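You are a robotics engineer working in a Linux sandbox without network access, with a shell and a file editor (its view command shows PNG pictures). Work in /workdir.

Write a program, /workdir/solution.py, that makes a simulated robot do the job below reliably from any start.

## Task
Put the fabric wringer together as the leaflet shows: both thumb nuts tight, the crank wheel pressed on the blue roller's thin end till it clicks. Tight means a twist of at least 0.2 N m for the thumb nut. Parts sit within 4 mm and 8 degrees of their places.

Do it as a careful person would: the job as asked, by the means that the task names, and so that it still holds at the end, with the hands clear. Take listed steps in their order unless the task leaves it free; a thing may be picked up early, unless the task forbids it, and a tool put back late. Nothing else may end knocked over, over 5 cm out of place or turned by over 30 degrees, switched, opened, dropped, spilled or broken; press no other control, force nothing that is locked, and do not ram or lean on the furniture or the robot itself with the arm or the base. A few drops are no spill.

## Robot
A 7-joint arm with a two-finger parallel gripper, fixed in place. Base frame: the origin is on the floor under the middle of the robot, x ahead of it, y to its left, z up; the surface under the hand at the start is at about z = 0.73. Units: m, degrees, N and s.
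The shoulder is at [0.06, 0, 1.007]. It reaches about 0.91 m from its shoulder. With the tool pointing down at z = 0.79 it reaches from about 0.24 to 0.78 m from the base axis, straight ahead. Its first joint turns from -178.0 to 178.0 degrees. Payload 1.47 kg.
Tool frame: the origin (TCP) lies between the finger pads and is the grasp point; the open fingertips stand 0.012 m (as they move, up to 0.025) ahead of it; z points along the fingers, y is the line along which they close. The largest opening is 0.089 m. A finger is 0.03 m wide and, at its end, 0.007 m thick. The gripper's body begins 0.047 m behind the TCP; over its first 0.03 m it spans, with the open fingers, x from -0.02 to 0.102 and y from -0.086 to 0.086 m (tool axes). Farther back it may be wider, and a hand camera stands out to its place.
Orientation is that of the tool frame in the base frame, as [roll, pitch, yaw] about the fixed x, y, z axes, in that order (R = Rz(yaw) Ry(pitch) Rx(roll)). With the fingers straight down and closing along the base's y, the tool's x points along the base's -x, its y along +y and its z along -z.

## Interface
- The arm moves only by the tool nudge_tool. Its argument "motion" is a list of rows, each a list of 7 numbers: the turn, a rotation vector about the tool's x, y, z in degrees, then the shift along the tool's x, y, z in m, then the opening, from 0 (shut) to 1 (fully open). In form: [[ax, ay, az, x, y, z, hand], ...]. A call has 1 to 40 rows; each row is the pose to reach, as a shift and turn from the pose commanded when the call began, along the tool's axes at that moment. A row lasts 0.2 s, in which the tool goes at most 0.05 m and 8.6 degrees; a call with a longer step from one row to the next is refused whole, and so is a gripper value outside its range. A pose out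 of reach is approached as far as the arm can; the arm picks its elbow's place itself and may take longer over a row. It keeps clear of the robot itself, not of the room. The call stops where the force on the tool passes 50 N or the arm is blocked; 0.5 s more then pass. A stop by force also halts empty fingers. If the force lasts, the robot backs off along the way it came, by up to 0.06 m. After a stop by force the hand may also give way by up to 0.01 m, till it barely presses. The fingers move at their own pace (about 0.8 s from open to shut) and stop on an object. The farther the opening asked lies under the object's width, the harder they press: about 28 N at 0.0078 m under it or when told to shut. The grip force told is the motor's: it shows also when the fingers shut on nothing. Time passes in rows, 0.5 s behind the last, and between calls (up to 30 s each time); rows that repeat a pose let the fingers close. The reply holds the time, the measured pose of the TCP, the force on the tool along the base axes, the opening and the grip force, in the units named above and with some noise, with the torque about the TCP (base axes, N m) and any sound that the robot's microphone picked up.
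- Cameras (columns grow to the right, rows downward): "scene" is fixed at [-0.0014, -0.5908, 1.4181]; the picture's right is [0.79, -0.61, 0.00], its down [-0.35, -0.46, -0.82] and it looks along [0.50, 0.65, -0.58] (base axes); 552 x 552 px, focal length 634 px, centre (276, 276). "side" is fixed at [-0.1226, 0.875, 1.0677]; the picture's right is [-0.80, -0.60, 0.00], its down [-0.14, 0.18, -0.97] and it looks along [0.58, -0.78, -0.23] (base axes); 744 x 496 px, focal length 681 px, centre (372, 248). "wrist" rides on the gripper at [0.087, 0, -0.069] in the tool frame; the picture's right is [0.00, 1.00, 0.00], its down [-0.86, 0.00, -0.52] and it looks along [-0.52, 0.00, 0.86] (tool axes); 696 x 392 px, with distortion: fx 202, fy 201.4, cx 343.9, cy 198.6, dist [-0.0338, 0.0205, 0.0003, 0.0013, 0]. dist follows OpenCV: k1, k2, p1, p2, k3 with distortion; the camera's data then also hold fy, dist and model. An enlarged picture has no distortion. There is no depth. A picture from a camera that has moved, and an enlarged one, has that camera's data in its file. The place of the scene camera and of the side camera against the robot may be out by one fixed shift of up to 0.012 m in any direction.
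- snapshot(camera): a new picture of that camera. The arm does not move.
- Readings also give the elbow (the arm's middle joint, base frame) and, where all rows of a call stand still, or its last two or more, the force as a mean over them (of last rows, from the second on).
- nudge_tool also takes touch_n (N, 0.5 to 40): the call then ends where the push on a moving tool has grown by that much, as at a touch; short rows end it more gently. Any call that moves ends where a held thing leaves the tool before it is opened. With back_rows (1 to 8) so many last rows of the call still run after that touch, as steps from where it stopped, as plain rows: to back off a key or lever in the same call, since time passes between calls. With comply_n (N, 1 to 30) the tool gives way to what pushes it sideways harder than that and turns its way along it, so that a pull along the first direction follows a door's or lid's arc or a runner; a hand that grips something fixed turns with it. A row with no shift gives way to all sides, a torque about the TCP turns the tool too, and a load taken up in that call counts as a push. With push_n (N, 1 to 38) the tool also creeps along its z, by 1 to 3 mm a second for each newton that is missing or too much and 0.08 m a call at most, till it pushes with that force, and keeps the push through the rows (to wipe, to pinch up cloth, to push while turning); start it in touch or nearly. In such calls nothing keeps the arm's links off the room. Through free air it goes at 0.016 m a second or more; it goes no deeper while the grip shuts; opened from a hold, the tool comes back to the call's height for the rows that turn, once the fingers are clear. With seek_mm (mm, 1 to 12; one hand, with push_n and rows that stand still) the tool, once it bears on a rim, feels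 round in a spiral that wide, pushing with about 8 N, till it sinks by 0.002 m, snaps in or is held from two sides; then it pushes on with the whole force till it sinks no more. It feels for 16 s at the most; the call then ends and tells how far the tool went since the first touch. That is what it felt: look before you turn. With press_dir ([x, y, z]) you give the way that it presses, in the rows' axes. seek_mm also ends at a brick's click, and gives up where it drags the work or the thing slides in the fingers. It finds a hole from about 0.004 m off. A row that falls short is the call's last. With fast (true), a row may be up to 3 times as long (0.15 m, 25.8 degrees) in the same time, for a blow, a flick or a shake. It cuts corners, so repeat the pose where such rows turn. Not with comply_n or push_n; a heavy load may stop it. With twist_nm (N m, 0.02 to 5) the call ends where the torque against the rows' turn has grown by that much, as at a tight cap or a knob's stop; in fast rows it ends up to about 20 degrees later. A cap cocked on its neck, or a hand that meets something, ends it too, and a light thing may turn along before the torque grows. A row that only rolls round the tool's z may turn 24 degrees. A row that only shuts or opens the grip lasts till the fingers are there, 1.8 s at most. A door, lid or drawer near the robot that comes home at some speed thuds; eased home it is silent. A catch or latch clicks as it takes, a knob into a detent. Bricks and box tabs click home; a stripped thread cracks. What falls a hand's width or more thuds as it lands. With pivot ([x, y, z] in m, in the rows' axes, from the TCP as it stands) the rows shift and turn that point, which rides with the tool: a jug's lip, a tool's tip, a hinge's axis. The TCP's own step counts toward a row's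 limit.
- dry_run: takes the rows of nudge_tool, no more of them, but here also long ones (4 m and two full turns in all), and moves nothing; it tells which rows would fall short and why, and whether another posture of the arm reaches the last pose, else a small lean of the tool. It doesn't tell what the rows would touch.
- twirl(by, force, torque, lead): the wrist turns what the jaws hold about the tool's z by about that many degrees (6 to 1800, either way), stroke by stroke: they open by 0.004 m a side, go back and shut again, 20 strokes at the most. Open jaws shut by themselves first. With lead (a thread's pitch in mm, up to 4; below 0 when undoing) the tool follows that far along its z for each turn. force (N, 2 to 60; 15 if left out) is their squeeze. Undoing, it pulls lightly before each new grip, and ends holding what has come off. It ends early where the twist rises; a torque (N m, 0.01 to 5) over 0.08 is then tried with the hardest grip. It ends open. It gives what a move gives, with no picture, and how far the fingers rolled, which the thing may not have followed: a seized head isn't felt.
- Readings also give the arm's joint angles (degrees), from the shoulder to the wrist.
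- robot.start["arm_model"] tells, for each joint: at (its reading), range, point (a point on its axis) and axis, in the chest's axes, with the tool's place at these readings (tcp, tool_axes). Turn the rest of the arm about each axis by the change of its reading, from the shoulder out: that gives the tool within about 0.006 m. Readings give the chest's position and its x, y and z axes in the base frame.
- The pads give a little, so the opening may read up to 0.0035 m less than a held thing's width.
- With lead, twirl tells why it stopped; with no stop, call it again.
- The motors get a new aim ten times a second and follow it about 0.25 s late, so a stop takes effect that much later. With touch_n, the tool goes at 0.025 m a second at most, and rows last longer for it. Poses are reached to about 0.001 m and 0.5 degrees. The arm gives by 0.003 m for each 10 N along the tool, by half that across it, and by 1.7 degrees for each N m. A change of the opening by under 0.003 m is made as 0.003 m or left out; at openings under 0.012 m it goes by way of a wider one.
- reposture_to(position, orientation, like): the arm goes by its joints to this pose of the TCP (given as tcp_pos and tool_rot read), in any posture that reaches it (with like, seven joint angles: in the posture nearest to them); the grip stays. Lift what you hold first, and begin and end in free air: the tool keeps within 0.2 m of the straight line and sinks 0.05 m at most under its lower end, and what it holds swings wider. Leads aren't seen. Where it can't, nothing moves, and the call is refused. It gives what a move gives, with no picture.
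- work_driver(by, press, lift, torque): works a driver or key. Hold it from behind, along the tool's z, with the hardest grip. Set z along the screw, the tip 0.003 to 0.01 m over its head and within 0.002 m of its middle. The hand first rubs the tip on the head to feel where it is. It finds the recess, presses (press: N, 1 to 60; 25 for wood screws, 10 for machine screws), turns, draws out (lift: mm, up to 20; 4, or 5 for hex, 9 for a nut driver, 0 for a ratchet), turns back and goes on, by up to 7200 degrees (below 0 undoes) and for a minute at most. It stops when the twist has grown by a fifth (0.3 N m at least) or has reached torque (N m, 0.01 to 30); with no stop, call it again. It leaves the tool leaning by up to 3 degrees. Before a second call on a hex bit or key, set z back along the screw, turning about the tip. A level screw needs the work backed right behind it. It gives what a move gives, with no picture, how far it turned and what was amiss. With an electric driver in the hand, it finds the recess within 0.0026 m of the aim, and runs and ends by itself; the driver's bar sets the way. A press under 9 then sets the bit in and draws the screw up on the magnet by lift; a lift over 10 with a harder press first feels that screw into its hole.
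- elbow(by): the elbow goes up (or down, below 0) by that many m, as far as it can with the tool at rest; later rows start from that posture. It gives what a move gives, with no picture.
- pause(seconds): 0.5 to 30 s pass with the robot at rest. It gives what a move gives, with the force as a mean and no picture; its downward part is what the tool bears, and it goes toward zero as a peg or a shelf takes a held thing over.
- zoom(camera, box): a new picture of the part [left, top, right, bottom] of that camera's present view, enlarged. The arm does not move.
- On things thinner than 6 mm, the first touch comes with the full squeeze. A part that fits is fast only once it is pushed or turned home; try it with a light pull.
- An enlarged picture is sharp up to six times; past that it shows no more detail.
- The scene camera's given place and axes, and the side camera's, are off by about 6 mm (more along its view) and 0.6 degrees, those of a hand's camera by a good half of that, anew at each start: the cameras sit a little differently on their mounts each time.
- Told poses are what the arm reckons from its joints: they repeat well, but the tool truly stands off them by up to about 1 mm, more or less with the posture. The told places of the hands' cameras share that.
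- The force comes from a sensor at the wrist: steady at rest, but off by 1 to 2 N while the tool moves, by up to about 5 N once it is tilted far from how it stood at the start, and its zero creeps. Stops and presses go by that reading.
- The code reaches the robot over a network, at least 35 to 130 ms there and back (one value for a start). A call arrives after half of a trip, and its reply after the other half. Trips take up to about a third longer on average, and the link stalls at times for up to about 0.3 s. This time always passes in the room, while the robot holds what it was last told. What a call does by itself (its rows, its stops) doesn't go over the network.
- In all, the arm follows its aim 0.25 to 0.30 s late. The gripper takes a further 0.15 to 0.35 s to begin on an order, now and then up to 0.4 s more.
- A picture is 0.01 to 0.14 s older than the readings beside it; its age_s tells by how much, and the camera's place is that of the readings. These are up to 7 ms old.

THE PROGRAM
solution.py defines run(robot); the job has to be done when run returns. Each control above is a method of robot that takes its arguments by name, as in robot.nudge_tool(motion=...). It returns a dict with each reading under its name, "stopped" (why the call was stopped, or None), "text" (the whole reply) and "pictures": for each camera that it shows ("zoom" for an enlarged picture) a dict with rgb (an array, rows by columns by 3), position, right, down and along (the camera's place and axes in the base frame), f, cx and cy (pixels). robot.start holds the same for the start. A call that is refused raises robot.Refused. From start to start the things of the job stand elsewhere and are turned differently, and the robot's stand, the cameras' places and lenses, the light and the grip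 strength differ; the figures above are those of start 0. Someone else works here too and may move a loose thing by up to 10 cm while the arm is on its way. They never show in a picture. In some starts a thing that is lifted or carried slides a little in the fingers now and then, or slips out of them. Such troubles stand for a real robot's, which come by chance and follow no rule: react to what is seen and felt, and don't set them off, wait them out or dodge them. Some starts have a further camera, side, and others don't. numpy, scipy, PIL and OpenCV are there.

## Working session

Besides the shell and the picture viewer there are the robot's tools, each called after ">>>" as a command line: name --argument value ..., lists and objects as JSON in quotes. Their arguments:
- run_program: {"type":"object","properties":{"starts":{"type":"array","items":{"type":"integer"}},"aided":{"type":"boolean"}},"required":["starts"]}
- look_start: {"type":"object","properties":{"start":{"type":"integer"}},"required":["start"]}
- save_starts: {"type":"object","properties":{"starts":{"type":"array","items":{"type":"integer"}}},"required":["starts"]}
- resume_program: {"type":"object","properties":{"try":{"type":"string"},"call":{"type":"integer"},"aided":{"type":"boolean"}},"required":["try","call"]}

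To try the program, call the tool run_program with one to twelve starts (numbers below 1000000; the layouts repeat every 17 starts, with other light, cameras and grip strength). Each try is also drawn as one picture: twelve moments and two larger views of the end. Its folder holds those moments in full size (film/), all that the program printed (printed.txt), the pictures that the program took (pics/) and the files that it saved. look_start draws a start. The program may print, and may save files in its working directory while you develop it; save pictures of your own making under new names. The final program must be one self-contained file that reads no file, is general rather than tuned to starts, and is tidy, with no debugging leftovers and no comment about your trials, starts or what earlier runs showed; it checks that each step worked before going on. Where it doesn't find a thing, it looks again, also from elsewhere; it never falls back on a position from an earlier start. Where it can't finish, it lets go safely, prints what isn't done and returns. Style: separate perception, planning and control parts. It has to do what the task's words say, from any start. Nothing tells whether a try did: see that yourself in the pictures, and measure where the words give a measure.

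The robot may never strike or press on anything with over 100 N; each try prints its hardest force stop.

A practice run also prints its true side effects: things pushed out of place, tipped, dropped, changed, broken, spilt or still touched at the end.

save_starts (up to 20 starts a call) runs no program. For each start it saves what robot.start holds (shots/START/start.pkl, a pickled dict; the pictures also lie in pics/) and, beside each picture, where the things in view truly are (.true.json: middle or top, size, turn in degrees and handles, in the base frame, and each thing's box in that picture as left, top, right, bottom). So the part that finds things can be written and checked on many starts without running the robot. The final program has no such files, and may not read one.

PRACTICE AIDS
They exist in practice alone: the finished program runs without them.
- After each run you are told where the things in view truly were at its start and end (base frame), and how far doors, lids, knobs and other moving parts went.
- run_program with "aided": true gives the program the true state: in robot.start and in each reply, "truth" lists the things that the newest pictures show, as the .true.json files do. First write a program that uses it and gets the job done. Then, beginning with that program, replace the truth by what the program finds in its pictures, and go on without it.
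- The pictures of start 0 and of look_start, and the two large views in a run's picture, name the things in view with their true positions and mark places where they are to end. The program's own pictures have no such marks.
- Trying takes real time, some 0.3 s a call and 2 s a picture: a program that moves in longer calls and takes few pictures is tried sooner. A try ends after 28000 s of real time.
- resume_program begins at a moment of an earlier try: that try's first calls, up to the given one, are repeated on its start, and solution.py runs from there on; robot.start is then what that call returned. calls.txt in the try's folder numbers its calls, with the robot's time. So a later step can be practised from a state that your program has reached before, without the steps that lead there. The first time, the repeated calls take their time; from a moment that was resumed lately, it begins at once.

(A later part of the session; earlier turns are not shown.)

```bash
cd /workdir && md5sum solution.py dev/solution_056.py && wc -l src/* && ls
```

```text
d91fe6aa3deb365786a57d675657ae55  solution.py
d91fe6aa3deb365786a57d675657ae55  dev/solution_056.py
    20 src/00_head.py
   229 src/10_geom.py
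   159 src/20_parts.py
   243 src/30_view.py
   203 src/32_find.py
   220 src/34_measure.py
    85 src/40_kin.py
   547 src/42_plan.py
   161 src/50_arm.py
   148 src/52_move.py
   285 src/60_scout.py
   398 src/70_job.py
  2698 total
dev
pics
runs
shots
solution.py
src
start0
```

```bash
cd /workdir && cat src/00_head.py src/10_geom.py src/20_parts.py
```

```text
"""Assembles the fabric wringer in the order of its leaflet.

Sections: geometry (poses, solids, the parts' drawings), perception (cameras, finding and
fitting parts), planning (arm model, clearance, choice of grips), control (moves and guarded
moves) and the job itself.  Lengths are in metres unless a table says millimetres.
"""
import copy
import functools
import itertools
import math

import cv2
import numpy as np
from scipy import ndimage
from scipy.spatial.transform import Rotation

MM = 0.001
X, Y, Z = np.eye(3)


# ======================================================================================
# Geometry
# ======================================================================================

def turn(axis, degrees):
    """Rotation matrix about an axis."""
    x, y, z = unit(axis)
    cross = np.array([[0, -z, y], [z, 0, -x], [-y, x, 0]])
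    angle = math.radians(degrees)
    return np.eye(3) + math.sin(angle) * cross + (1 - math.cos(angle)) * cross @ cross


def unit(v):
    v = np.asarray(v, float)
    return v / max(np.linalg.norm(v), 1e-12)


def pose(position=(0, 0, 0), rotation=None):
    """4 x 4 pose from a position and a rotation matrix."""
    result = np.eye(4)
    result[:3, 3] = position
    if rotation is not None:
        result[:3, :3] = rotation
    return result


def squared(matrix):
    """The rotation matrix nearest to a rounded one."""
    u, _, v = np.linalg.svd(matrix)
    return u @ v


def spin(axis, degrees):
    """Pose that only turns."""
    return pose(rotation=turn(axis, degrees))


def inverse(p):
    return pose(-p[:3, :3].T @ p[:3, 3], p[:3, :3].T)


def apply(p, points):
    return np.asarray(points, float) @ p[:3, :3].T + p[:3, 3]


def shifted(p, offset):
    """The pose moved by an offset along the base axes."""
    return pose(p[:3, 3] + offset, p[:3, :3])


def twist(values):
    """Small pose from a shift (m) and a rotation vector (radians)."""
    angle = np.linalg.norm(values[3:])
    return pose(values[:3], turn(values[3:], math.degrees(angle)) if angle > 0 else None)


def rotation_vector(rotation):
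    return Rotation.from_matrix(rotation).as_rotvec(degrees=True)


def angle_between(a, b):
    return math.degrees(math.acos(np.clip(unit(a) @ unit(b), -1, 1)))


def heading(v):
    return math.degrees(math.atan2(v[1], v[0]))


def wrap(degrees):
    return (degrees + 180) % 360 - 180


def gap_between(a, b):
    """Distance (m) and angle (degrees) between two poses."""
    return (np.linalg.norm(a[:3, 3] - b[:3, 3]),
            np.linalg.norm(rotation_vector(a[:3, :3].T @ b[:3, :3])))


def aligning(a, b):
    """The least rotation that takes direction a to direction b."""
    axis = np.cross(a, b)
    if np.linalg.norm(axis) < 1e-9:
        axis = np.cross(a, X if abs(unit(a)[0]) < 0.9 else Y)
    return turn(axis, angle_between(a, b))


def between(waypoints, stride, swing):
    """Poses along straight pieces through the waypoints, at most a stride and a swing apart."""
    poses = [waypoints[0]]
    for a, b in zip(waypoints, waypoints[1:]):
        distance, angle = gap_between(a, b)
        count = max(1, math.ceil(max(distance / stride, angle / swing) - 1e-6))
        axis = rotation_vector(a[:3, :3].T @ b[:3, :3])
        poses += [pose(a[:3, 3] + (b[:3, 3] - a[:3, 3]) * s, a[:3, :3] @ turn(axis, angle * s))
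                  for s in np.arange(1, count + 1) / count]
    return poses


def downward(yaw):
    """Tool rotation with the fingers straight down and the hand camera toward that heading."""
    return turn(Z, yaw) @ turn(X, 180)


class Solid:
    """A body made of boxes and of cylinders along its z, with flat marks drawn on it.

    All in millimetres: a box is (x0, x1, y0, y1, z0, z1), a cylinder (x, y, radius, z0, z1),
    a line two points, a ring (x, y, radius, z).  Plain boxes and cylinders take up room but
    have no edges worth looking for.  Of a ribbed body only the outline and the marks count.
    """

    def __init__(self, boxes=(), cylinders=(), lines=(), rings=(), plain_boxes=(),
                 plain_cylinders=(), ribbed=False):
        self.ribbed = ribbed
        corners = np.array([*boxes, *plain_boxes], float).reshape(-1, 3, 2) * MM
        self.low, self.high = corners.min(axis=2), corners.max(axis=2)
        self.cylinders = np.array([*cylinders, *plain_cylinders], float).reshape(-1, 5) * MM
        self.cylinders[:, 3:].sort(axis=1)
        self.edged_boxes, self.edged_cylinders = len(boxes), len(cylinders)
        self.lines = np.array(lines, float).reshape(-1, 2, 3) * MM
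        self.rings = np.array(rings, float).reshape(-1, 4) * MM
        c = self.cylinders
        lows = np.vstack([self.low, np.c_[c[:, :2] - c[:, 2:3], c[:, 3]]])
        highs = np.vstack([self.high, np.c_[c[:, :2] + c[:, 2:3], c[:, 4]]])
        self.bounds = np.array([lows.min(axis=0), highs.max(axis=0)])
        self.middle = self.bounds.mean(axis=0)
        self.radius = np.linalg.norm(self.bounds[1] - self.middle)
        self.corners = np.array(list(itertools.product(*self.bounds.T)))
        circle = np.array([turn(Z, a)[0] for a in range(0, 360, 20)])
        self.hulls = [np.array(list(itertools.product(*box))) for box in corners]
        self.hulls += [np.vstack([circle * r + (x, y, z) for z in ends]) for x, y, r, *ends in c]

    def cast(self, eye, rays):
        """Depth along each ray to the first face that it hits, and a code for that face."""
        depth = np.full(len(rays), np.inf)
        face = np.full(len(rays), -1)
        rays = np.where(np.abs(rays) < 1e-12, 1e-12, rays)
        for low, high in zip(self.low, self.high):
            a, b = (low - eye) / rays, (high - eye) / rays
            near = np.minimum(a, b)
            enter = near.max(axis=1)
            hit = (enter < np.maximum(a, b).min(axis=1)) & (enter > 0) & (enter < depth)
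            depth[hit], face[hit] = enter[hit], near[hit].argmax(axis=1)
        flat = (rays[:, :2] ** 2).sum(axis=1)
        for x, y, radius, z0, z1 in self.cylinders:
            offset = eye[:2] - (x, y)
            half = rays[:, :2] @ offset / flat
            square = half ** 2 - (offset @ offset - radius ** 2) / flat
            root = np.sqrt(np.maximum(square, 0))
            a, b = (z0 - eye[2]) / rays[:, 2], (z1 - eye[2]) / rays[:, 2]
            side, cap = -half - root, np.minimum(a, b)
            enter = np.maximum(side, cap)
            hit = ((square > 0) & (enter < np.minimum(root - half, np.maximum(a, b)))
                   & (enter > 0) & (enter < depth))
            depth[hit], face[hit] = enter[hit], np.where(side > cap, 3, 2)[hit]
        return depth, face

    def distance(self, points):
        """Signed distance of each point from the body."""
        best = np.full(len(points), np.inf)
        for low, high in zip(self.low, self.high):
            out = np.maximum(low - points, points - high)
            best = np.minimum(best, np.linalg.norm(np.maximum(out, 0), axis=1)
                              + np.minimum(out.max(axis=1), 0))
        for x, y, radius, z0, z1 in self.cylinders:
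            a = np.hypot(points[:, 0] - x, points[:, 1] - y) - radius
            b = np.maximum(z0 - points[:, 2], points[:, 2] - z1)
            best = np.minimum(best, np.hypot(np.maximum(a, 0), np.maximum(b, 0))
                              + np.minimum(np.maximum(a, b), 0))
        return best

    def edges(self, eye, step):
        """Points and tangents of the edges seen from the eye, and which are on the outline."""
        segments, circles = [(a, b, True) for a, b in self.lines], [(*r, True) for r in self.rings]
        for low, high in zip(self.low[:self.edged_boxes], self.high):
            for axis, (a, b) in itertools.product(range(3), itertools.product((0, 1), repeat=2)):
                start = np.where(np.roll([0, a, b], axis), high, low)
                segments.append((start, np.where(np.arange(3) == axis, high, start), False))
        for x, y, radius, z0, z1 in self.cylinders[:self.edged_cylinders]:
            circles += [(x, y, radius, z0, False), (x, y, radius, z1, False)]
            away = math.hypot(eye[0] - x, eye[1] - y)
            for sign in (-1, 1) if away > radius else ():
                a = math.atan2(eye[1] - y, eye[0] - x) + sign * math.acos(radius / away)
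                at = (x + radius * math.cos(a), y + radius * math.sin(a))
                segments.append((np.array([*at, z0]), np.array([*at, z1]), False))
        points, tangents, marks = [], [], []
        for a, b, mark in segments:
            count = max(1, round(np.linalg.norm(b - a) / step))
            points.append(a + np.outer((np.arange(count) + 0.5) / count, b - a))
            tangents.append(np.tile(unit(b - a), (count, 1)))
            marks.append(np.full(count, mark))
        for x, y, radius, z, mark in circles:
            count = max(12, round(2 * math.pi * radius / step))
            a = np.arange(count) * 2 * math.pi / count
            points.append(np.c_[x + radius * np.cos(a), y + radius * np.sin(a), np.full(count, z)])
            tangents.append(np.c_[-np.sin(a), np.cos(a), np.zeros(count)])
            marks.append(np.full(count, mark))
        points, tangents, marks = np.vstack(points), np.vstack(tangents), np.concatenate(marks)

        # An edge shows where the rays just to either side of it end on different faces.
        rays = points - eye
        length = np.linalg.norm(rays, axis=1)
        side = np.cross(rays, tangents)
        side *= 0.004 * MM / (np.linalg.norm(side, axis=1, keepdims=True) + 1e-12)
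        (left, left_face), (right, right_face) = (
            self.cast(eye, (rays + s) / length[:, None]) for s in (side, -side))
        outline = np.isinf(left) | np.isinf(right)
        stepped = np.abs(np.minimum(left, 9) - np.minimum(right, 9)) > MM
        differ = outline if self.ribbed else stepped | (left_face != right_face)
        seen = (np.minimum(left, right) > length - 0.8 * MM) & (marks | differ)
        return points[seen], tangents[seen], outline[seen]

    def skin(self, step):
        """Points spread over the surface."""
        def steps(a, b):
            return np.linspace(a, b, max(2, math.ceil((b - a) / step) + 1))

        points = []
        for low, high in zip(self.low, self.high):
            grid = np.stack(np.meshgrid(*map(steps, low, high)), axis=-1).reshape(-1, 3)
            points.append(grid[(np.isclose(grid, low) | np.isclose(grid, high)).any(axis=1)])
        for x, y, radius, z0, z1 in self.cylinders:
            loops = [(radius, z) for z in steps(z0, z1)]
            loops += [(r, z) for r in steps(0, radius)[:-1] for z in (z0, z1)]
            for r, z in loops:
                a = steps(0, 2 * math.pi * r)[1:] / max(r, 1e-9)
                points.append(np.c_[x + r * np.cos(a), y + r * np.sin(a), np.full(len(a), z)])
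        points = np.vstack(points)
        return points[self.distance(points) > -0.2 * MM]


# ======================================================================================
# The parts and the hand, drawn in millimetres
# ======================================================================================

ENDS = (1, -1)
UPRIGHT, LYING, HALF_TURN, END_FOR_END = np.eye(4), spin(Y, 90), spin(Z, 180), spin(X, 180)
FULL_OPENING = 0.0888
MAT = 9 * MM  # how thick the mat is on which the parts are laid out
BASE_PLATE = (-121, 121, -58, 58, 0, 13)
ARROWS = [pair for e in ENDS for pair in itertools.combinations(
    [(39.7, e * 36.5, 14.3), (39.7, e * 55.4, 14.3), (90, e * 46, 14.3)], 2)]
ARROW_PATCHES = Solid(plain_boxes=[(x, x + 17, e * 46 - half, e * 46 + half, 13, 14.3)
                                   for e in ENDS for x, half in ((39, 10), (56, 7), (73, 4))])
LEDGES = np.array([13.3, 17.3, 64.5, 134]) * MM  # the base, the pan's floor, the cheeks' steps
THIN_END = (0, 0, 5, 118.5, 137.5)
KNUCKLE = np.array([(14.5, 20), (20, 34), (25.5, 49.5), (16.5, 55), (8.5, 58.5)])  # from its pivot


def frame_solid(*boxes):
    """Origin under the base's middle, x along the rollers toward the red arrows."""
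    boxes = list(boxes)
    for e, s in itertools.product(ENDS, ENDS):
        cheek = (e * 98.2, e * 111.5)
        boxes += [(*cheek, s * 8.3, s * 26.6, 14, 134), (*cheek, s * 26.6, s * 56.8, 14, 64.5),
                  (*cheek, s * 26.6, s * 38.4, 64.5, 75.6),
                  (*cheek, s * 52.4, s * 56.8, 64.5, 75.5),
                  (e * 30.3, e * 81.2, s * 29.3, s * 32.1, 14, 18.6)]
    for e in ENDS:
        boxes += [(e * 94.1, e * 115.6, -15.8, 15.8, 14, 27.3),
                  (e * 81.2, e * 84, -32.1, 32.1, 14, 18.6)]
    studs = [(e * 105, e * 17.5, 3, 134, 158.8) for e in ENDS]
    return Solid(boxes, studs, ARROWS, plain_boxes=[BASE_PLATE])


def slider_solid(*peg):
    """A bearing or a pressure block: a core that runs in a cheek's slot, between two flanges."""
    flanges = [(e * 7.85, e * 10.35, -14.8, 14.8, 0, 18) for e in ENDS]
    return Solid([*flanges, (-7.85, 7.85, -7.1, 7.1, 0, 18)], peg)


def roller_solid(*thin_end):
    collars = [(0, 0, 11, e * 86.1, e * 90.6) for e in ENDS]
    return Solid(cylinders=[(0, 0, 18, -74.7, 74.7), (0, 0, 7, -118.5, 118.5), *collars, *thin_end])


def finger_swing(opening):
    """The angle (radians) at which the links stand out that carry the fingers."""
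    return math.asin((0.035465 - (FULL_OPENING - opening) / 2) / 0.055)


def fingertip(opening):
    """How far the fingertips stand ahead of the TCP."""
    return 0.055 * math.cos(finger_swing(opening)) - 0.030


def skew(width, opening):
    """By how many degrees a bar of some width is askew when it holds the fingers that far open."""
    angles = np.radians(np.arange(25))
    return np.interp(opening, width / np.cos(angles) + 30 * MM * np.tan(angles), np.degrees(angles))


@functools.lru_cache
def hand_solid(opening):
    """The room that the gripper and its camera take up, in the tool frame."""
    half, tip = opening / 2 / MM, fingertip(opening) / MM
    knuckle = KNUCKLE @ turn(Z, math.degrees(finger_swing(opening)))[:2, :2] + (35, -89.5)
    boxes = [(-25, 25, -51, 51, -70, -47), (-37.5, 37.5, -52, 52, -154, -70),
             (-55, -31, -17, 17, -121, -84), (72, 98, -22, 22, -103, -69),
             (98, 107, -22, 22, -97, -80), (35, 84, -22, 22, -128, -98)]
    for e in ENDS:
        boxes += [(-15, 15, e * half, e * (half + 7), tip - 39, tip),
                  (-11, 11, e * (half + 7), e * (half + 12), tip - 39, tip - 8),
                  (-18, 18, e * (half + 5), e * (half + 18), tip - 54, tip - 39),
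                  (-18, 18, e * 30, e * (half + 33), -99, tip - 54)]
        boxes += [(-6, 6, e * 30, e * max(a[0], b[0]), a[1], b[1])
                  for a, b in zip(knuckle, knuckle[1:])]
    return Solid(plain_boxes=boxes)


@functools.lru_cache
def hand_skin(opening):
    """Points on the hand, and round the room that the wrist may take up behind it."""
    fine, coarse = (hand_solid(opening).skin(step * MM) for step in (2.5, 6))
    wrist = Solid(plain_cylinders=[(0, 0, 55, -150, -205), (0, 0, 100, -205, -295)]).skin(14 * MM)
    return np.vstack([fine[fine[:, 2] > fingertip(opening) - 0.02], coarse, wrist])


class Kind:
    """A sort of part.

    across: its width between the fingers.  rests: the ways in which it may lie on a table, the
    usual one first.  likenesses: the turns after which it is as good as before.  patch: for a
    long part, the length, width and height of its coloured top.  mark: what tells its ends apart.
    cradle: what it is laid out on.  room: the space to keep clear of, if more than the solid.
    """

    def __init__(self, name, solid, colour, across, rests, likenesses=(), patch=None, mark=None,
                 cradle=None, room=None):
        self.name, self.solid, self.colour, self.across = name, solid, colour, across * MM
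        self.mark, self.cradle, self.room = mark, cradle, room or solid
        hull = np.vstack(self.room.hulls)
        self.rests = [shifted(rest, -Z * apply(rest, hull)[:, 2].min()) for rest in rests]
        self.round = not len(solid.low)
        self.reversible = bool(likenesses)
        self.likenesses = [like @ spin(Z, roll) for like in (UPRIGHT, *likenesses)
                           for roll in range(0, 360, 10 if self.round else 360)]
        self.patch = None if patch is None else np.array(patch) * MM
        self.skin = self.room.skin(6 * MM)


def cradle_solid(half_length, height):
    chocks = [(e * (half_length - 18), e * half_length, -22, 22, 0, height) for e in ENDS]
    return Solid(plain_boxes=[(-half_length, half_length, -26, 26, 0, 6), *chocks])


STAND = Solid(plain_boxes=[(0, 10, -380, 380, 40, 320)])  # the leaflet, before it is leant back
BEHIND = 115 * MM  # how far behind the last of the long parts the leaflet stands
FRAME = Kind("frame", frame_solid(), "green", 14, [UPRIGHT], patch=(242, 116, 14),
             mark=Solid(lines=ARROWS, plain_boxes=[BASE_PLATE]))
BAR_SEAT = pose(134 * MM * Z)
CAPPED_FRAME = Kind("frame", frame_solid((-121, 121, -28, 28, 134, 146)), "green", 14, [UPRIGHT])
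PAN_RIM = [pair for e in ENDS for pair in (((-75, e * 27.5, 16), (75, e * 27.5, 16)),
                                           ((e * 79, -23, 16), (e * 79, 23, 16)))]
PAN_WALLS = [box for e in ENDS for box in ((-79.5, 79.5, e * 25.7, e * 27.7, 0, 16),
                                           (e * 77.5, e * 79.5, -27.7, 27.7, 0, 16))]
PAN = Kind("drip pan", Solid(lines=PAN_RIM, plain_boxes=[(-79.5, 79.5, -27.7, 27.7, 0, 16)]),
           "steel", 56, [UPRIGHT], [HALF_TURN], patch=(159, 55, 16),
           room=Solid(plain_boxes=[(-79.5, 79.5, -27.7, 27.7, 0, 3), *PAN_WALLS]))
BAR = Kind("top bar", Solid([(-121, 121, -28, 28, 0, 12)],
                            rings=[(e * 105, e * 17.5, 3.8, 12) for e in ENDS]),
           "wood", 56, [UPRIGHT], [HALF_TURN], patch=(242, 56, 12))
BLUE_ROLLER = Kind("blue roller", roller_solid(THIN_END), "blue", 35.6, [LYING],
                   patch=(150, 36, 25), mark=Solid(cylinders=[THIN_END]),
                   cradle=cradle_solid(112, 34))
WHITE_ROLLER = Kind("white roller", roller_solid(), "white", 35.6, [LYING], [END_FOR_END],
                    patch=(150, 36, 25), cradle=cradle_solid(112, 34))
ROD_ENDS = [(0, 0, r, e * a, e * b) for e in ENDS
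            for r, a, b in ((6, 95, 115.5), (8.7, 115.5, 121))]
ROD = Kind("guide rod", Solid(cylinders=ROD_ENDS, plain_cylinders=[(0, 0, 6, -115.5, 115.5)]),
           "steel", 11.6, [LYING], [END_FOR_END], patch=(242, 12, 18), cradle=cradle_solid(86, 26))
BEARING = Kind("bearing", slider_solid(), "brass", 21, [UPRIGHT, LYING, spin(X, 90)], [HALF_TURN])
BLOCK = Kind("pressure block", slider_solid((0, 0, 3.85, 18, 26)), "black", 21,
             [UPRIGHT, LYING, spin(X, 90), spin(X, 145), spin(Y, 130)], [HALF_TURN])
PEG_OVER = shifted(END_FOR_END, 18 * MM * Z)  # a block in the same place, its peg the other way
SPRING = Kind("spring", Solid(cylinders=[(0, 0, 6.65, 1.2, 18.8)],
                              rings=[(0, 0, 4.6, z) for z in (1.2, 18.8)], ribbed=True),
              "red", 13.6, [UPRIGHT, LYING], [shifted(END_FOR_END, 20 * MM * Z)],
              room=Solid(plain_cylinders=[(0, 0, 6.8, 0, 20)]))
NUT = Kind("thumb nut", Solid(cylinders=[(0, 0, 13.7, 4.8, 14.9), (0, 0, 7, 0, 4.8)],
                              rings=[(0, 0, 3.2, z) for z in (0, 14.9)]), "brass", 28,
           [spin(Y, tilt) for tilt in (0, 35, 60, 90, 180)])
WHEEL = Kind("crank wheel", Solid(cylinders=[(0, 0, 27.3, 19.2, 30.8), (0, 0, 13.75, 0, 19.2)]),
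             "red", 55.6, [spin(Y, tilt) for tilt in (0, 55)],
             room=Solid(plain_cylinders=[(0, 0, 27.8, 19.2, 56), (0, 0, 13.75, 0, 19.2)]))
LONG_KINDS = [PAN, BAR, BLUE_ROLLER, WHITE_ROLLER, ROD]
SMALL_KINDS = [WHEEL, BEARING, NUT, BLOCK, SPRING]
PROPS = [kind.room for kind in (FRAME, *LONG_KINDS)]  # what a fallen part may come to lie on
```

```bash
cd /workdir && cat src/42_plan.py
```

```text
class Bench:
    """What is known to be on the table."""

    def __init__(self, height):
        self.height, self.frame, self.outward = height, None, X
        self.near, self.far = -np.inf, np.inf
        self.fitted, self.loose, self.fixtures, self.spots = [], [], [], []

    def place_frame(self, frame, height):
        self.height = height
        self.frame = self.on_mat(frame)
        sides = [e * frame[:3, axis] for e in ENDS for axis in (0, 1)]
        self.outward = max(sides, key=lambda side: side @ frame[:3, 3])

    @property
    def capped(self):
        return not self.wanted(BAR)

    def wanted(self, kind):
        """How many parts of a kind are still to be fitted."""
        return sum(s.kind is kind for s in LEAFLET) - sum(k is kind for k, _ in self.fitted)

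    def lacks(self, kind):
        return sum(i.kind is kind and i.merit > 0.52 for i in self.loose) < self.wanted(kind)

    def take_in(self, found):
        """Keeps the likeliest of the known and the newly seen parts, as many as are wanted."""
        items = [item for item in sifted(self.loose + found)
                 if self.near < item.middle @ self.outward < self.far]
        self.loose = [item for n, item in enumerate(items)
                      if sum(i.kind is item.kind for i in items[:n]) < self.wanted(item.kind)]

    def note_layout(self):
        """Learns from the parts as laid out which way the mat runs and where it surely is.

        The long parts lie along the mat, and the leaflet stands behind it.
        """
        anchors = [self.on_mat(i.anchor()) for i in self.loose if i.kind in LONG_KINDS]
        kinds = [i.kind for i in self.loose if i.kind in LONG_KINDS]
        self.fixtures = [(kind.cradle, at) for kind, at in zip(kinds, anchors) if kind.cradle]
        if len(anchors) > 2:
            crossings = [at[:3, 1] * np.sign(at[:3, 1] @ self.outward) for at in anchors]
            mat = spin(Z, heading(np.median(crossings, axis=0)))
            low, high = np.percentile(apply(inverse(mat), np.array(anchors)[:, :3, 3]), (0, 100), 0)
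            foot = mat @ pose((high[0] + BEHIND, (low[1] + high[1]) / 2, self.height))
            self.outward, self.near, self.far = mat[:3, 0], low[0] - 0.2, high[0] + BEHIND
            self.fixtures.append((STAND, foot @ spin(Y, 30)))
            self.take_in([])
        places = np.array([self.frame[:3, 3], *(i.middle for i in self.loose)])
        places += 0.2 * (places.mean(axis=0) - places)
        self.spots = [self.on_mat(pose(a + s * (b - a))) for s in (0, 0.25, 0.5)
                      for a, b in itertools.permutations(places, 2)]

    def on_mat(self, where):
        return shifted(where, (self.height - where[2, 3]) * Z)

    def in_frame(self, item):
        middle = apply(inverse(self.frame), item.middle)
        return bool((np.abs(middle[:2]) < FRAME.solid.bounds[1, :2] + 0.01).all())

    def levels(self):
        """The heights at which a part may lie in the wringer: on the frame or on what is in it."""
        tops = [apply(at, kind.skin)[:, 2].max() for kind, at in self.fitted if kind in LONG_KINDS]
        return self.height + np.array([*LEDGES, max(tops, default=LEDGES[0])])

    def bears(self, item):
        """Whether an item seems to lie in the wringer or on it, rather than float above it."""
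        return self.in_frame(item) and self.gap(apply(item.pose, item.kind.skin), item) < 4 * MM

    def level_under(self, item):
        """The height of the surface on which an item most likely lies."""
        bottom = apply(item.pose, item.kind.skin)[:, 2].min()
        levels = [self.height, *(self.levels() if self.in_frame(item) else ())]
        return min(levels, key=lambda level: abs(level - bottom))

    def wringer(self):
        if self.frame is None:
            return []
        return [(FRAME.solid, self.frame), *((k.room, self.frame @ at) for k, at in self.fitted)]

    def bodies(self, without=None):
        return [*self.wringer(), *self.fixtures,
                *((i.kind.room, i.pose) for i in self.loose if i is not without)]

    def sunk(self, item):
        """How far an item reaches below the mat's top, if it lies beside the mat."""
        depth = self.height - apply(item.pose, item.kind.skin)[:, 2].min()
        return depth if depth > 4 * MM else 0.0

    def floor(self, points, item=None):
        """Height of the surface under each point.  Beside the mat it's known only at an item."""
        heights = np.full(len(points), self.height)
        if item is not None and self.sunk(item):
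            outline = apply(item.pose, item.kind.skin)
            foot = outline[outline[:, 2] < outline[:, 2].min() + 1.5 * MM]
            heights[points @ self.outward < (foot @ self.outward).max() - MM] -= self.sunk(item)
        return heights

    def gap(self, points, without=None, enough=0.03):
        """How far the points stay from all things on the table, up to a distance that is enough."""
        low, high = points.min(axis=0) - enough, points.max(axis=0) + enough
        for solid, where in self.bodies(without):
            corners = apply(where, solid.corners)
            if (corners.max(axis=0) > low).all() and (corners.min(axis=0) < high).all():
                local = apply(inverse(where), points)
                near = np.maximum(solid.bounds[0] - local, local - solid.bounds[1]).max(1) < enough
                if near.any():
                    enough = min(enough, solid.distance(local[near]).min())
                    if enough <= 0:
                        break
        return enough

    def room_to_turn(self, goal):
        """Whether the frame meets nothing on the table on its way to another pose."""
        others = [*self.fixtures, *((item.kind.room, item.pose) for item in self.loose)]
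        outline, stances = FRAME.skin[::5], between([self.frame, goal], 0.02, 10)[1:]
        return all(solid.distance(apply(inverse(where) @ stance, outline)).min() > 0.01
                   for stance in stances for solid, where in others)

    def free_spots(self, item, count):
        """Roomy places on the mat, not far from an item."""
        def merit(spot):
            room = self.gap(spot[None, :3, 3] + 0.02 * Z, item, 0.07)
            from_frame = FRAME.solid.distance(apply(inverse(self.frame), [spot[:3, 3]]))[0]
            return (room + 0.3 * min(from_frame, 0.14) - 0.1 * abs(np.hypot(*spot[:2, 3]) - 0.47)
                    - 0.05 * np.linalg.norm(spot[:3, 3] - item.middle))

        chosen = []
        for spot in sorted(self.spots, key=merit, reverse=True):
            if len(chosen) < count and all(gap_between(spot, s)[0] > 0.05 for s in chosen):
                chosen.append(spot)
        return chosen


class Grip:
    """A way to hold a part, as the tool's pose in the part's frame.

    The fingers close along `closing` and point along `down`, leaning by `tilt` degrees about the
    closing line.  The point `centre` of the part lies `depth` behind their tips and `side` toward
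    the hand camera.  Lengths in millimetres.
    """

    def __init__(self, width, centre, closing, down, depth, side=0, tilt=0, cost=0.0):
        along = turn(closing, tilt) @ down
        axes = np.array([np.cross(closing, along), closing, along]).T
        held_at = (side * MM, 0, fingertip(width) - depth * MM)
        self.pose = pose(np.array(centre) * MM - axes @ held_at, axes)
        self.width, self.cost = width, cost


def fitting_grips(kind):
    """The grips with which a part can go in.  On a long part, an end lies under the camera."""
    def both_ways(centre, closing, down, choices):
        return [Grip(kind.across, centre, e * closing, down, *choice)
                for e in ENDS for choice in choices]

    if kind is PAN:
        return both_ways((0, 0, 16), Y, -Z, [(9.5, 18)])
    if kind is BAR:
        return both_ways((0, 0, 12), Y, -Z, [(10, -25)])
    if kind in (BLUE_ROLLER, WHITE_ROLLER):
        return both_ways((0, 0, 0), Y, X, [(9, 18), (5, 18, 0, 0.3)])
    if kind is ROD:
        return both_ways((0, 0, 0), Y, X, [(7, -27), (4, -27, 0, 0.3)])
    if kind is SPRING:
        return both_ways((0, 0, 20), X, -Z, [(5, side, 0, abs(side) / 10) for side in (0, -8, 8)])
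    if kind is NUT:
        return both_ways((0, 0, 15), Y, -Z, [(12, 0)])[:1]
    if kind is WHEEL:
        return both_ways((0, 0, 25), Y, -Z, [(11.6, 0, tilt, abs(abs(tilt) - 45) / 50)
                                             for tilt in (-55, -45, -35, 35, 45)])[:5]
    depth = 6.5 if kind is BEARING else 4
    return both_ways((0, 0, 9), X, -Z, [(depth, side, 0, abs(side) / 20) for side in (0, -7, 7)]
                     + [(3, 0, tilt, 1.0) for tilt in (-15, 15)])


def shifting_grips(item, rest, sunk=0.0):
    """The best grips on a small part that keep the fingers off the table now and in a new rest.

    sunk: how far the part now reaches below the surface that the fingers have to clear.
    """
    kind, (down, later) = item.kind, (p[:3, :3].T @ -Z for p in (item.pose, rest))
    if not kind.round:
        jaws = [(kind.across, X), (0.030, Y)]
    else:
        tipped = [unit(np.cross(Z, d)) for d in (down, later) if abs(d[2]) < 0.97]
        jaws = [(kind.across, c) for c in tipped[:1] or [turn(Z, a) @ X for a in range(0, 180, 30)]]
    skin = kind.solid.skin(MM) / MM
    offsets = np.array(list(itertools.product(range(-20, 21), np.arange(-8, 12.1, 0.5))))
    grips = []
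    for (width, axis), e, tilt in itertools.product(jaws, ENDS, TILTS):
        closing = e * axis
        if max(abs(closing @ down), abs(closing @ later)) > 0.2:
            continue
        contact = skin[skin @ closing > (skin @ closing).max() - 0.1]
        contact = contact[::1 + len(contact) // 80]
        centre = contact.mean(axis=0) - closing * (contact @ closing).mean()
        level = unit(down - closing * (closing @ down))
        along = turn(closing, tilt) @ level
        plane = np.array([np.cross(along, closing), along])
        tips = centre + offsets @ plane
        free = np.all([tips @ d + 15 * abs(plane[0] @ d) < (skin @ d).max() - gap
                       for d, gap in ((down, 1.5 + sunk / MM), (later, 1.5))], axis=0)
        within = ((contact - centre) @ plane.T)[None] - offsets[:, None]
        bite = np.minimum(15 - np.abs(within[..., 0]), -within[..., 1]).clip(0, 3).mean(axis=1) / 3
        costs = 0.3 / (bite + 0.01) + np.abs(offsets[:, 0]) / 30
        costs[~free | (bite <= 0.08)] = np.inf
        for index in {np.where(zone, costs, np.inf).argmin()
                      for zone in (True, offsets[:, 0] > 7, offsets[:, 0] < -7)}:
            if np.isfinite(costs[index]):
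                side, depth = offsets[index]
                grips.append(Grip(width, centre, closing, level, depth, side, tilt,
                                  costs[index] + (tilt / 60) ** 2 / 2))
    return grips


def placings(kind, rest, spots):
    """Poses of a small part that stands in a given way on the spots, turned every way."""
    rest = shifted(rest, -apply(rest, kind.solid.middle) * (1, 1, 0)
                   - Z * apply(rest, kind.skin)[:, 2].min())
    return [spot @ spin(Z, yaw) @ rest for spot in spots for yaw in range(0, 360, 30)]


class Plan:
    """How a part gets from where it lies to a goal: pick and put are poses of the tool."""

    def __init__(self, cost, grip, pick, opening, goal, drop):
        self.cost, self.grip, self.pick, self.opening = cost, grip, pick, opening
        self.goal, self.drop, self.shifting = goal, drop, False


def cost_of(plan):
    return plan.cost if plan else 100


class Planner:
    """Chooses grips, postures and paths that keep the hand clear of everything."""

    MARGIN = 0.018

    def __init__(self, kinematics, bench, eye):
        self.kinematics, self.bench, self.eye = kinematics, bench, eye
        self.spurned = []

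    def efforts(self, tools, lift=0.06):
        """The strain of each tool pose, infinite unless the arm can also rise from it."""
        tools = np.array(tools).reshape(-1, 4, 4)
        efforts = np.full(len(tools), np.inf)
        sane = tools[:, 2, 2] < -0.25
        if sane.any():
            both = np.concatenate([tools[sane], [shifted(t, lift * Z) for t in tools[sane]]])
            efforts[sane] = self.kinematics.postures(both)[1].reshape(2, -1).max(axis=0)
        return efforts

    def aversion(self, tool):
        """A cost for trying again at a pose of the tool at which something went wrong."""
        gaps = [gap_between(tool, other) for other in self.spurned]
        return sum(2.5 for distance, angle in gaps if distance < 0.02 and angle < 8)

    def off_floor(self, tool, width, item=None):
        points = apply(tool, hand_skin(width))
        height = points[:, 2] - self.bench.floor(points, item)
        return height.min() > 1.2 * MM and height[hand_skin(width)[:, 2] < -0.04].min() > 5 * MM

    def crowding(self, tool, opening, without, least=2.3 * MM):
        """A cost for how near the hand comes to other things, at a pose and just above it."""
        skin = hand_skin(opening)
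        fingers, body = (apply(tool, skin[(skin[:, 2] > -0.04) == low]) for low in (True, False))
        gap = min(self.bench.gap(points + rise * Z, without, 0.012 + extra) - extra
                  for points, extra in ((fingers, 0), (body, 3 * MM))
                  for rise in (0, 0.02, 0.05, 0.1))
        return np.inf if gap < least else (1 - gap / 0.012) ** 2

    def hidden(self, item, tool):
        """Whether the wringer stands between the hand camera and an item."""
        eye = apply(tool, self.eye)
        rays = item.surroundings(0) - eye
        short = 1 - 0.01 / np.linalg.norm(rays, axis=1)
        return any((solid.cast(apply(inverse(where), eye), rays @ where[:3, :3])[0] < short).any()
                   for solid, where in self.bench.wringer())

    def best_pick(self, item, grips, likenesses, without):
        """Cost, tool pose and opening of the easiest way to take an item with one of the grips."""
        picks = [(item.pose @ like @ g.pose, g.width) for like in likenesses for g in grips]
        picks = [(tool, width) for tool, width in picks
                 if tool[2, 2] < -0.45 and self.off_floor(tool, width, item)]
        efforts = self.efforts([tool for tool, _ in picks]) + [self.aversion(p[0]) for p in picks]
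        if item.kind.patch is not None:
            efforts += [8 * (1 + tool[2, 2]) for tool, _ in picks]
        best = (np.inf, None, None)
        for index in np.argsort(efforts):
            tool, width = picks[index]
            for spare, narrowness in ((0.016, 0), (0.007, 0.4)):
                cost = efforts[index] + narrowness
                if cost < best[0]:
                    cost += self.crowding(tool, width + spare, without)
                    cost += 1.5 * (item.kind in SMALL_KINDS and self.hidden(item, hovering(tool)))
                    best = min(best, (cost, tool, width + spare), key=lambda option: option[0])
        return best

    def best_put(self, item, grip, goals, drops):
        """Cost, goal and height of release of the easiest way to bring a gripped item there."""
        opening = grip.width + RELEASE
        options = []
        for goal in goals:
            for drop in drops:
                tool = shifted(goal @ grip.pose, drop * Z)
                if tool[2, 2] < -0.25 and self.off_floor(tool, grip.width):
                    crowding = self.crowding(tool, opening, item)
                    if np.isfinite(crowding):
                        cost = 0.5 * crowding + (drop - drops[0]) / 0.01 + self.aversion(tool)
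                        options.append((cost, goal, drop, tool))
                        break
        if not options:
            return np.inf, None, None
        tools = [o[3] for o in options]
        costs = np.minimum(self.efforts(tools), self.efforts(tools, 0.018) + 0.7)
        costs += [o[0] for o in options]
        return costs.min(), *options[costs.argmin()][1:3]

    def plan(self, item, grips, goals, drops=(0.0,), likenesses=(UPRIGHT,), patience=12):
        """The cheapest way to bring an item to one of the goals, or None."""
        best = None
        for grip in sorted(grips, key=lambda g: g.cost):
            if patience == 0:
                break
            if not self.off_floor(shifted(goals[0] @ grip.pose, drops[-1] * Z), grip.width):
                continue
            taking, pick, opening = self.best_pick(item, [grip], likenesses, item)
            if np.isfinite(taking):
                putting, goal, drop = self.best_put(item, grip, goals, drops)
                if np.isfinite(putting):
                    patience -= 1
                    if best is None or grip.cost + taking + putting < best.cost:
                        best = Plan(grip.cost + taking + putting, grip, pick, opening, goal, drop)
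        return best

    def suits(self, item, plan):
        """Whether a plan's pick is still clear of the things around the item."""
        return np.isfinite(self.crowding(plan.pick, plan.opening, item, 1.6 * MM))

    def plan_fitting(self, item, step):
        """The way from where an item lies straight into the wringer, if there is one."""
        kind = item.kind
        likenesses = [like for like in kind.likenesses
                      if kind.patch is not None or (item.pose @ like)[2, 2] > 0.95]
        return self.plan(item, fitting_grips(kind), [self.bench.frame @ s for s in step.seats],
                         step.drops, likenesses)

    def plan_shifting(self, item):
        """The way to a roomy spot: upright if possible, else lying so that it can be stood up."""
        kind, spots = item.kind, self.bench.free_spots(item, 4)
        uprights = (UPRIGHT, END_FOR_END) if kind in (SPRING, BEARING) else (UPRIGHT,)
        depths = {0.0, self.bench.sunk(item)}
        if self.bench.in_frame(item):
            depths |= {1.5 * MM, 7 * MM, 13 * MM}  # ribs or the pan's rim may be in the way

        def grips_for(rest):
            return [grip for sunk in depths for grip in shifting_grips(item, rest, sunk)]

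        for rest in uprights:
            plan = self.plan(item, grips_for(rest), placings(kind, rest, spots[:2]))
            if plan:
                return plan
        down = item.pose[:3, :3].T @ -Z
        side = unit(down * (1, 1, 0)) if abs(down[2]) < 0.9 else Y
        if not kind.round:
            side = Y * (np.sign(side[1]) or 1)
        lying = pose(rotation=aligning(side, -Z))
        grips = [grip for rest in uprights for grip in shifting_grips(Item(kind, lying), rest)
                 if (rest @ grip.pose)[2, 2] < -0.45]
        goals = placings(kind, lying, spots)
        costs = np.array([self.best_pick(Item(kind, goal), grips, [UPRIGHT], item)[0]
                          for goal in goals])
        goals = [goals[i] for i in np.argsort(costs)[:6] if np.isfinite(costs[i])]
        return self.plan(item, grips_for(lying), goals) if goals else None

    def plan_dragging(self, item):
        """Where the shut fingers press on a hemmed-in part, and the way to draw it out, or None."""
        outline = apply(item.pose, item.kind.skin)
        if abs(outline[:, 2].min() - self.bench.level_under(item)) > 4 * MM:
            return None
        central = outline[np.hypot(*(outline - item.middle)[:, :2].T) < 0.016]
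        top = item.middle * (1, 1, 0) + (central[:, 2].max() + fingertip(0)) * Z
        here, options = self.bench.gap(outline, item), []
        spots = np.array(self.bench.spots)[:, :3, 3]
        for yaw in range(0, 360, 15):
            way = 0.04 * turn(Z, yaw) @ X
            gaps = [self.bench.gap(outline + share * way, item) for share in (0.2, 0.4, 0.7, 1)]
            if min(gaps) > min(here, 4 * MM) - MM:
                astray = np.hypot(*(item.middle + way - spots)[:, :2].T).min()
                options.append((astray / 3 - gaps[-1] - min(gaps), way))
        for _, way in sorted(options, key=lambda option: option[0]):
            tools = [pose(top, downward(heading(way) + yaw)) for yaw in (0, 180, 90, -90)]
            costs = self.efforts(tools) + (0, 0, 1, 1) + [
                self.aversion(t) + sum(self.crowding(shifted(t, share * way), 0, item)
                                       for share in (0, 0.5, 1)) for t in tools]
            if np.isfinite(costs.min()):
                return tools[costs.argmin()], way
        return None

    def can_put(self, step):
        """Whether some grip takes a step's part up to its place and into it."""
        goals = [self.bench.frame @ seat for seat in step.seats]
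        run_up = 0.04 * self.bench.frame[:3, :3] @ step.way
        for grip in fitting_grips(step.kind):
            efforts = self.efforts([shifted(goal @ grip.pose, run_up) for goal in goals], 0.018)
            within = list(itertools.compress(goals, np.isfinite(efforts)))
            if np.isfinite(self.best_put(None, grip, within, step.drops)[0]):
                return True
        return False

    def plan_turning(self, item, step):
        """A pose of the wringer at which the hand reaches a step's place, if it doesn't as it is.

        The wringer is also drawn in, so that it has room to be turned back.
        """
        if self.can_put(step):
            return None
        options = []
        for angle, way in itertools.product(range(30, 121, 15), ENDS):
            other = Planner(self.kinematics, copy.copy(self.bench), self.eye)
            stance = self.bench.frame @ pose(-WHEEL_ROOM * X, turn(Z, way * angle))
            other.bench.frame = stance
            if self.bench.room_to_turn(stance) and other.can_put(step):
                options.append((cost_of(other.plan_fitting(item, step)) + angle / 90, stance))
        return min(options, key=lambda option: option[0])[1] if options else None

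    def wringer_handle(self, goal):
        """The tool's pose in the frame that holds the top bar best on the way to a goal."""
        def cost(handle):
            joints, strains = self.kinematics.postures([self.bench.frame @ handle, goal @ handle])
            return strains.sum() + np.ptp(joints, axis=0).max() / 100

        grips = [Grip(BAR.across, (0, 0, 12), e * Y, -Z, 11) for e in ENDS]
        return min((BAR_SEAT @ grip.pose for grip in grips), key=cost)

    def cleared(self, tool, cloud):
        """The pose, raised till a cloud of points that rides with the tool is clear of all."""
        while True:
            points = apply(tool, cloud)
            room = min(self.bench.gap(points, None, self.MARGIN),
                       points[:, 2].min() - self.bench.height)
            if room > self.MARGIN - 0.1 * MM:
                return tool
            tool = shifted(tool, max(self.MARGIN - room, 5 * MM) * Z)

    def within_reach(self, tool, cloud):
        """The nearest pose in free air that the arm reaches: more upright, or nearer its middle."""
        outward = (tool[:3, 3] - self.kinematics.shoulder) * (1, 1, 0)
        inward = unit(outward) * np.sign(0.4 - np.linalg.norm(outward))
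        lean, axis = angle_between(tool[:3, 2], -Z), np.cross(tool[:3, 2], -Z)
        righted = [pose(tool[:3, 3], turn(axis, by) @ tool[:3, :3])
                   for by in np.arange(2, min(lean, 15) + 0.1, 2)]
        drawn_in = [shifted(tool, by * inward) for by in np.arange(1, 20) * 0.015]
        for option in [tool, *righted, *drawn_in]:
            free = self.cleared(option, cloud)
            if np.isfinite(self.efforts([free], 0.015)[0]):
                return free
        return None

    def path(self, start, joints, end, end_joints, cloud):
        """Waypoints that rise over whatever lies between two poses, and turn as the joints do."""
        turned = np.abs(end_joints - joints)[4:].max()
        count = math.ceil(max(1, gap_between(start, end)[0] / 0.025, turned / 12))
        shares = np.linspace(0, 1, count + 1)
        guides = self.kinematics.forward(joints + np.outer(shares, end_joints - joints))[0]
        ends = np.array([start[:3, 3], end[:3, 3]]) - guides[[0, -1], :3, 3] * (1, 1, 0)
        poses = [pose(guide[:3, 3] * (1, 1, 0) + ends[0] + s * (ends[1] - ends[0]), guide[:3, :3])
                 for s, guide in zip(shares, guides)]
        poses[0], poses[-1] = start, end
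        heights = np.array([self.cleared(p, cloud)[2, 3] for p in poses])
        heights = np.minimum(np.maximum.accumulate(heights),
                             np.maximum.accumulate(heights[::-1])[::-1])
        heights = ndimage.maximum_filter1d(heights, 3, mode="nearest")
        return [shifted(p, (h - p[2, 3]) * Z) for p, h in zip(poses, heights)] + [end]


def crosswise(frame):
    """The heading across the frame that leads away from the robot."""
    return heading(frame[:3, 1] * np.copysign(1, frame[:3, 1] @ frame[:3, 3]))


def hovering(pick):
    """The tool pose from which the hand has its last look at a part."""
    return shifted(pick @ pose(-0.05 * Z), 0.025 * Z)


def viewpoint(camera, point, yaw, distance, aside=15, lean=0):
    """The tool pose from which a point lies that far from the hand camera.

    aside: the angle from the fingers' direction to the point.  lean: how far the fingers point
    away from straight down, toward the camera's side.
    """
    rotation = downward(yaw) @ turn(Y, lean)
    return pose(point - rotation @ (camera.told[:3, 3] + distance * turn(Y, -aside) @ Z), rotation)


class Step:
    """One line of the leaflet: a part and its place in the frame (millimetres).

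    entry: how far from its place it first meets the frame.  turns: the ways round in which it
    may go there.  drops: how far above its place it may be let go, the best first.  way: the
    direction from which it comes.  Nudges are the pushes (N) that help it in, each with how far
    around it feels for the way.  Slack is how far short of its place it may seem to stop.
    """

    def __init__(self, kind, place, entry, turns=(UPRIGHT,), drops=(0,), way=Z):
        self.kind, self.entry, self.drops, self.way = kind, entry * MM, np.array(drops) * MM, way
        self.seats = [pose(np.array(place) * MM) @ t for t in turns]
        self.nudges = [(7, 4 * MM)] if kind in (NUT, WHEEL) else [(6, 0), (9, 0), (12, 0)]
        self.slack = {PAN: 12, ROD: 4.5, BAR: 7, BLUE_ROLLER: 7, WHITE_ROLLER: 7}.get(kind, 2) * MM
        self.play = (1, 1, 0.5, 2, 2, 2) if kind in SMALL_KINDS else (1.2, 0.7, 0.4, 0.3, 0.3, 0.5)

    def mishaps(self):
        """Where the part may have been caught on the way to its seat."""
        seat, middle = self.seats[0], pose(self.kind.solid.middle)
        tilts = (0, 30, -30, 60, -60, 90) if self.kind is SPRING else (0,)
        caught = [shifted(seat @ middle @ spin(X, tilt) @ inverse(middle), rise * self.way)
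                  for tilt in tilts for rise in np.arange(0, self.entry + 8 * MM, 4 * MM)
                  if tilt or rise > min(self.slack, 7 * MM)]
        if self.kind is ROD:
            caught += [pose(seat[:3, 3] + (e * 7 * MM, 0, 4 * MM), turn(Y, 2 * e) @ seat[:3, :3])
                       for e in ENDS]
        return caught


RELEASE = 6 * MM
WHEEL_ROOM = 33 * MM  # how much longer the wringer is with its wheel
TILTS = (0, -15, 15, -32, 32, -45, 45, -58, 58)
ANY_WAY = [spin(Z, yaw) for yaw in range(0, 360, 30)]
LEAFLET = [
    Step(PAN, (0, 0, 13.3), 5.3),
    *(Step(BEARING, (e * 105, 0, 27.3), 106.7, drops=range(50, 80, 2)) for e in ENDS),
    Step(BLUE_ROLLER, (0, 0, 52.3), 88.7, [LYING]),
    Step(WHITE_ROLLER, (1, 0, 88.3), 52.7, [LYING]),  # pressing the wheel on nudges it back
    *(Step(BLOCK, (e * 105, 0, 95.3), 38.7, drops=(0, 2, 4, 8)) for e in ENDS),
    *(Step(SPRING, (e * 105, 0, 113.3), 20.7, drops=(4.5,)) for e in ENDS),
    Step(BAR, BAR_SEAT[:3, 3] / MM, 26),
    *(Step(NUT, (e * 105, e * 17.5, 146), 14, ANY_WAY) for e in ENDS),
    *(Step(ROD, (0, e * 45.5, 70.5), 11,
           [pose(e * np.clip(20 - lean, 0, 8) / 2 * MM * Y) @ spin(X, -e * lean) @ LYING
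            for lean in (40, 35, 30, 25, 20, 15, 13.5, 12, 9, 3)], range(0, 80, 2)) for e in ENDS),
    Step(WHEEL, (120.5, 0, 52.3), 17, [LYING @ way for way in ANY_WAY], way=X),
]
```

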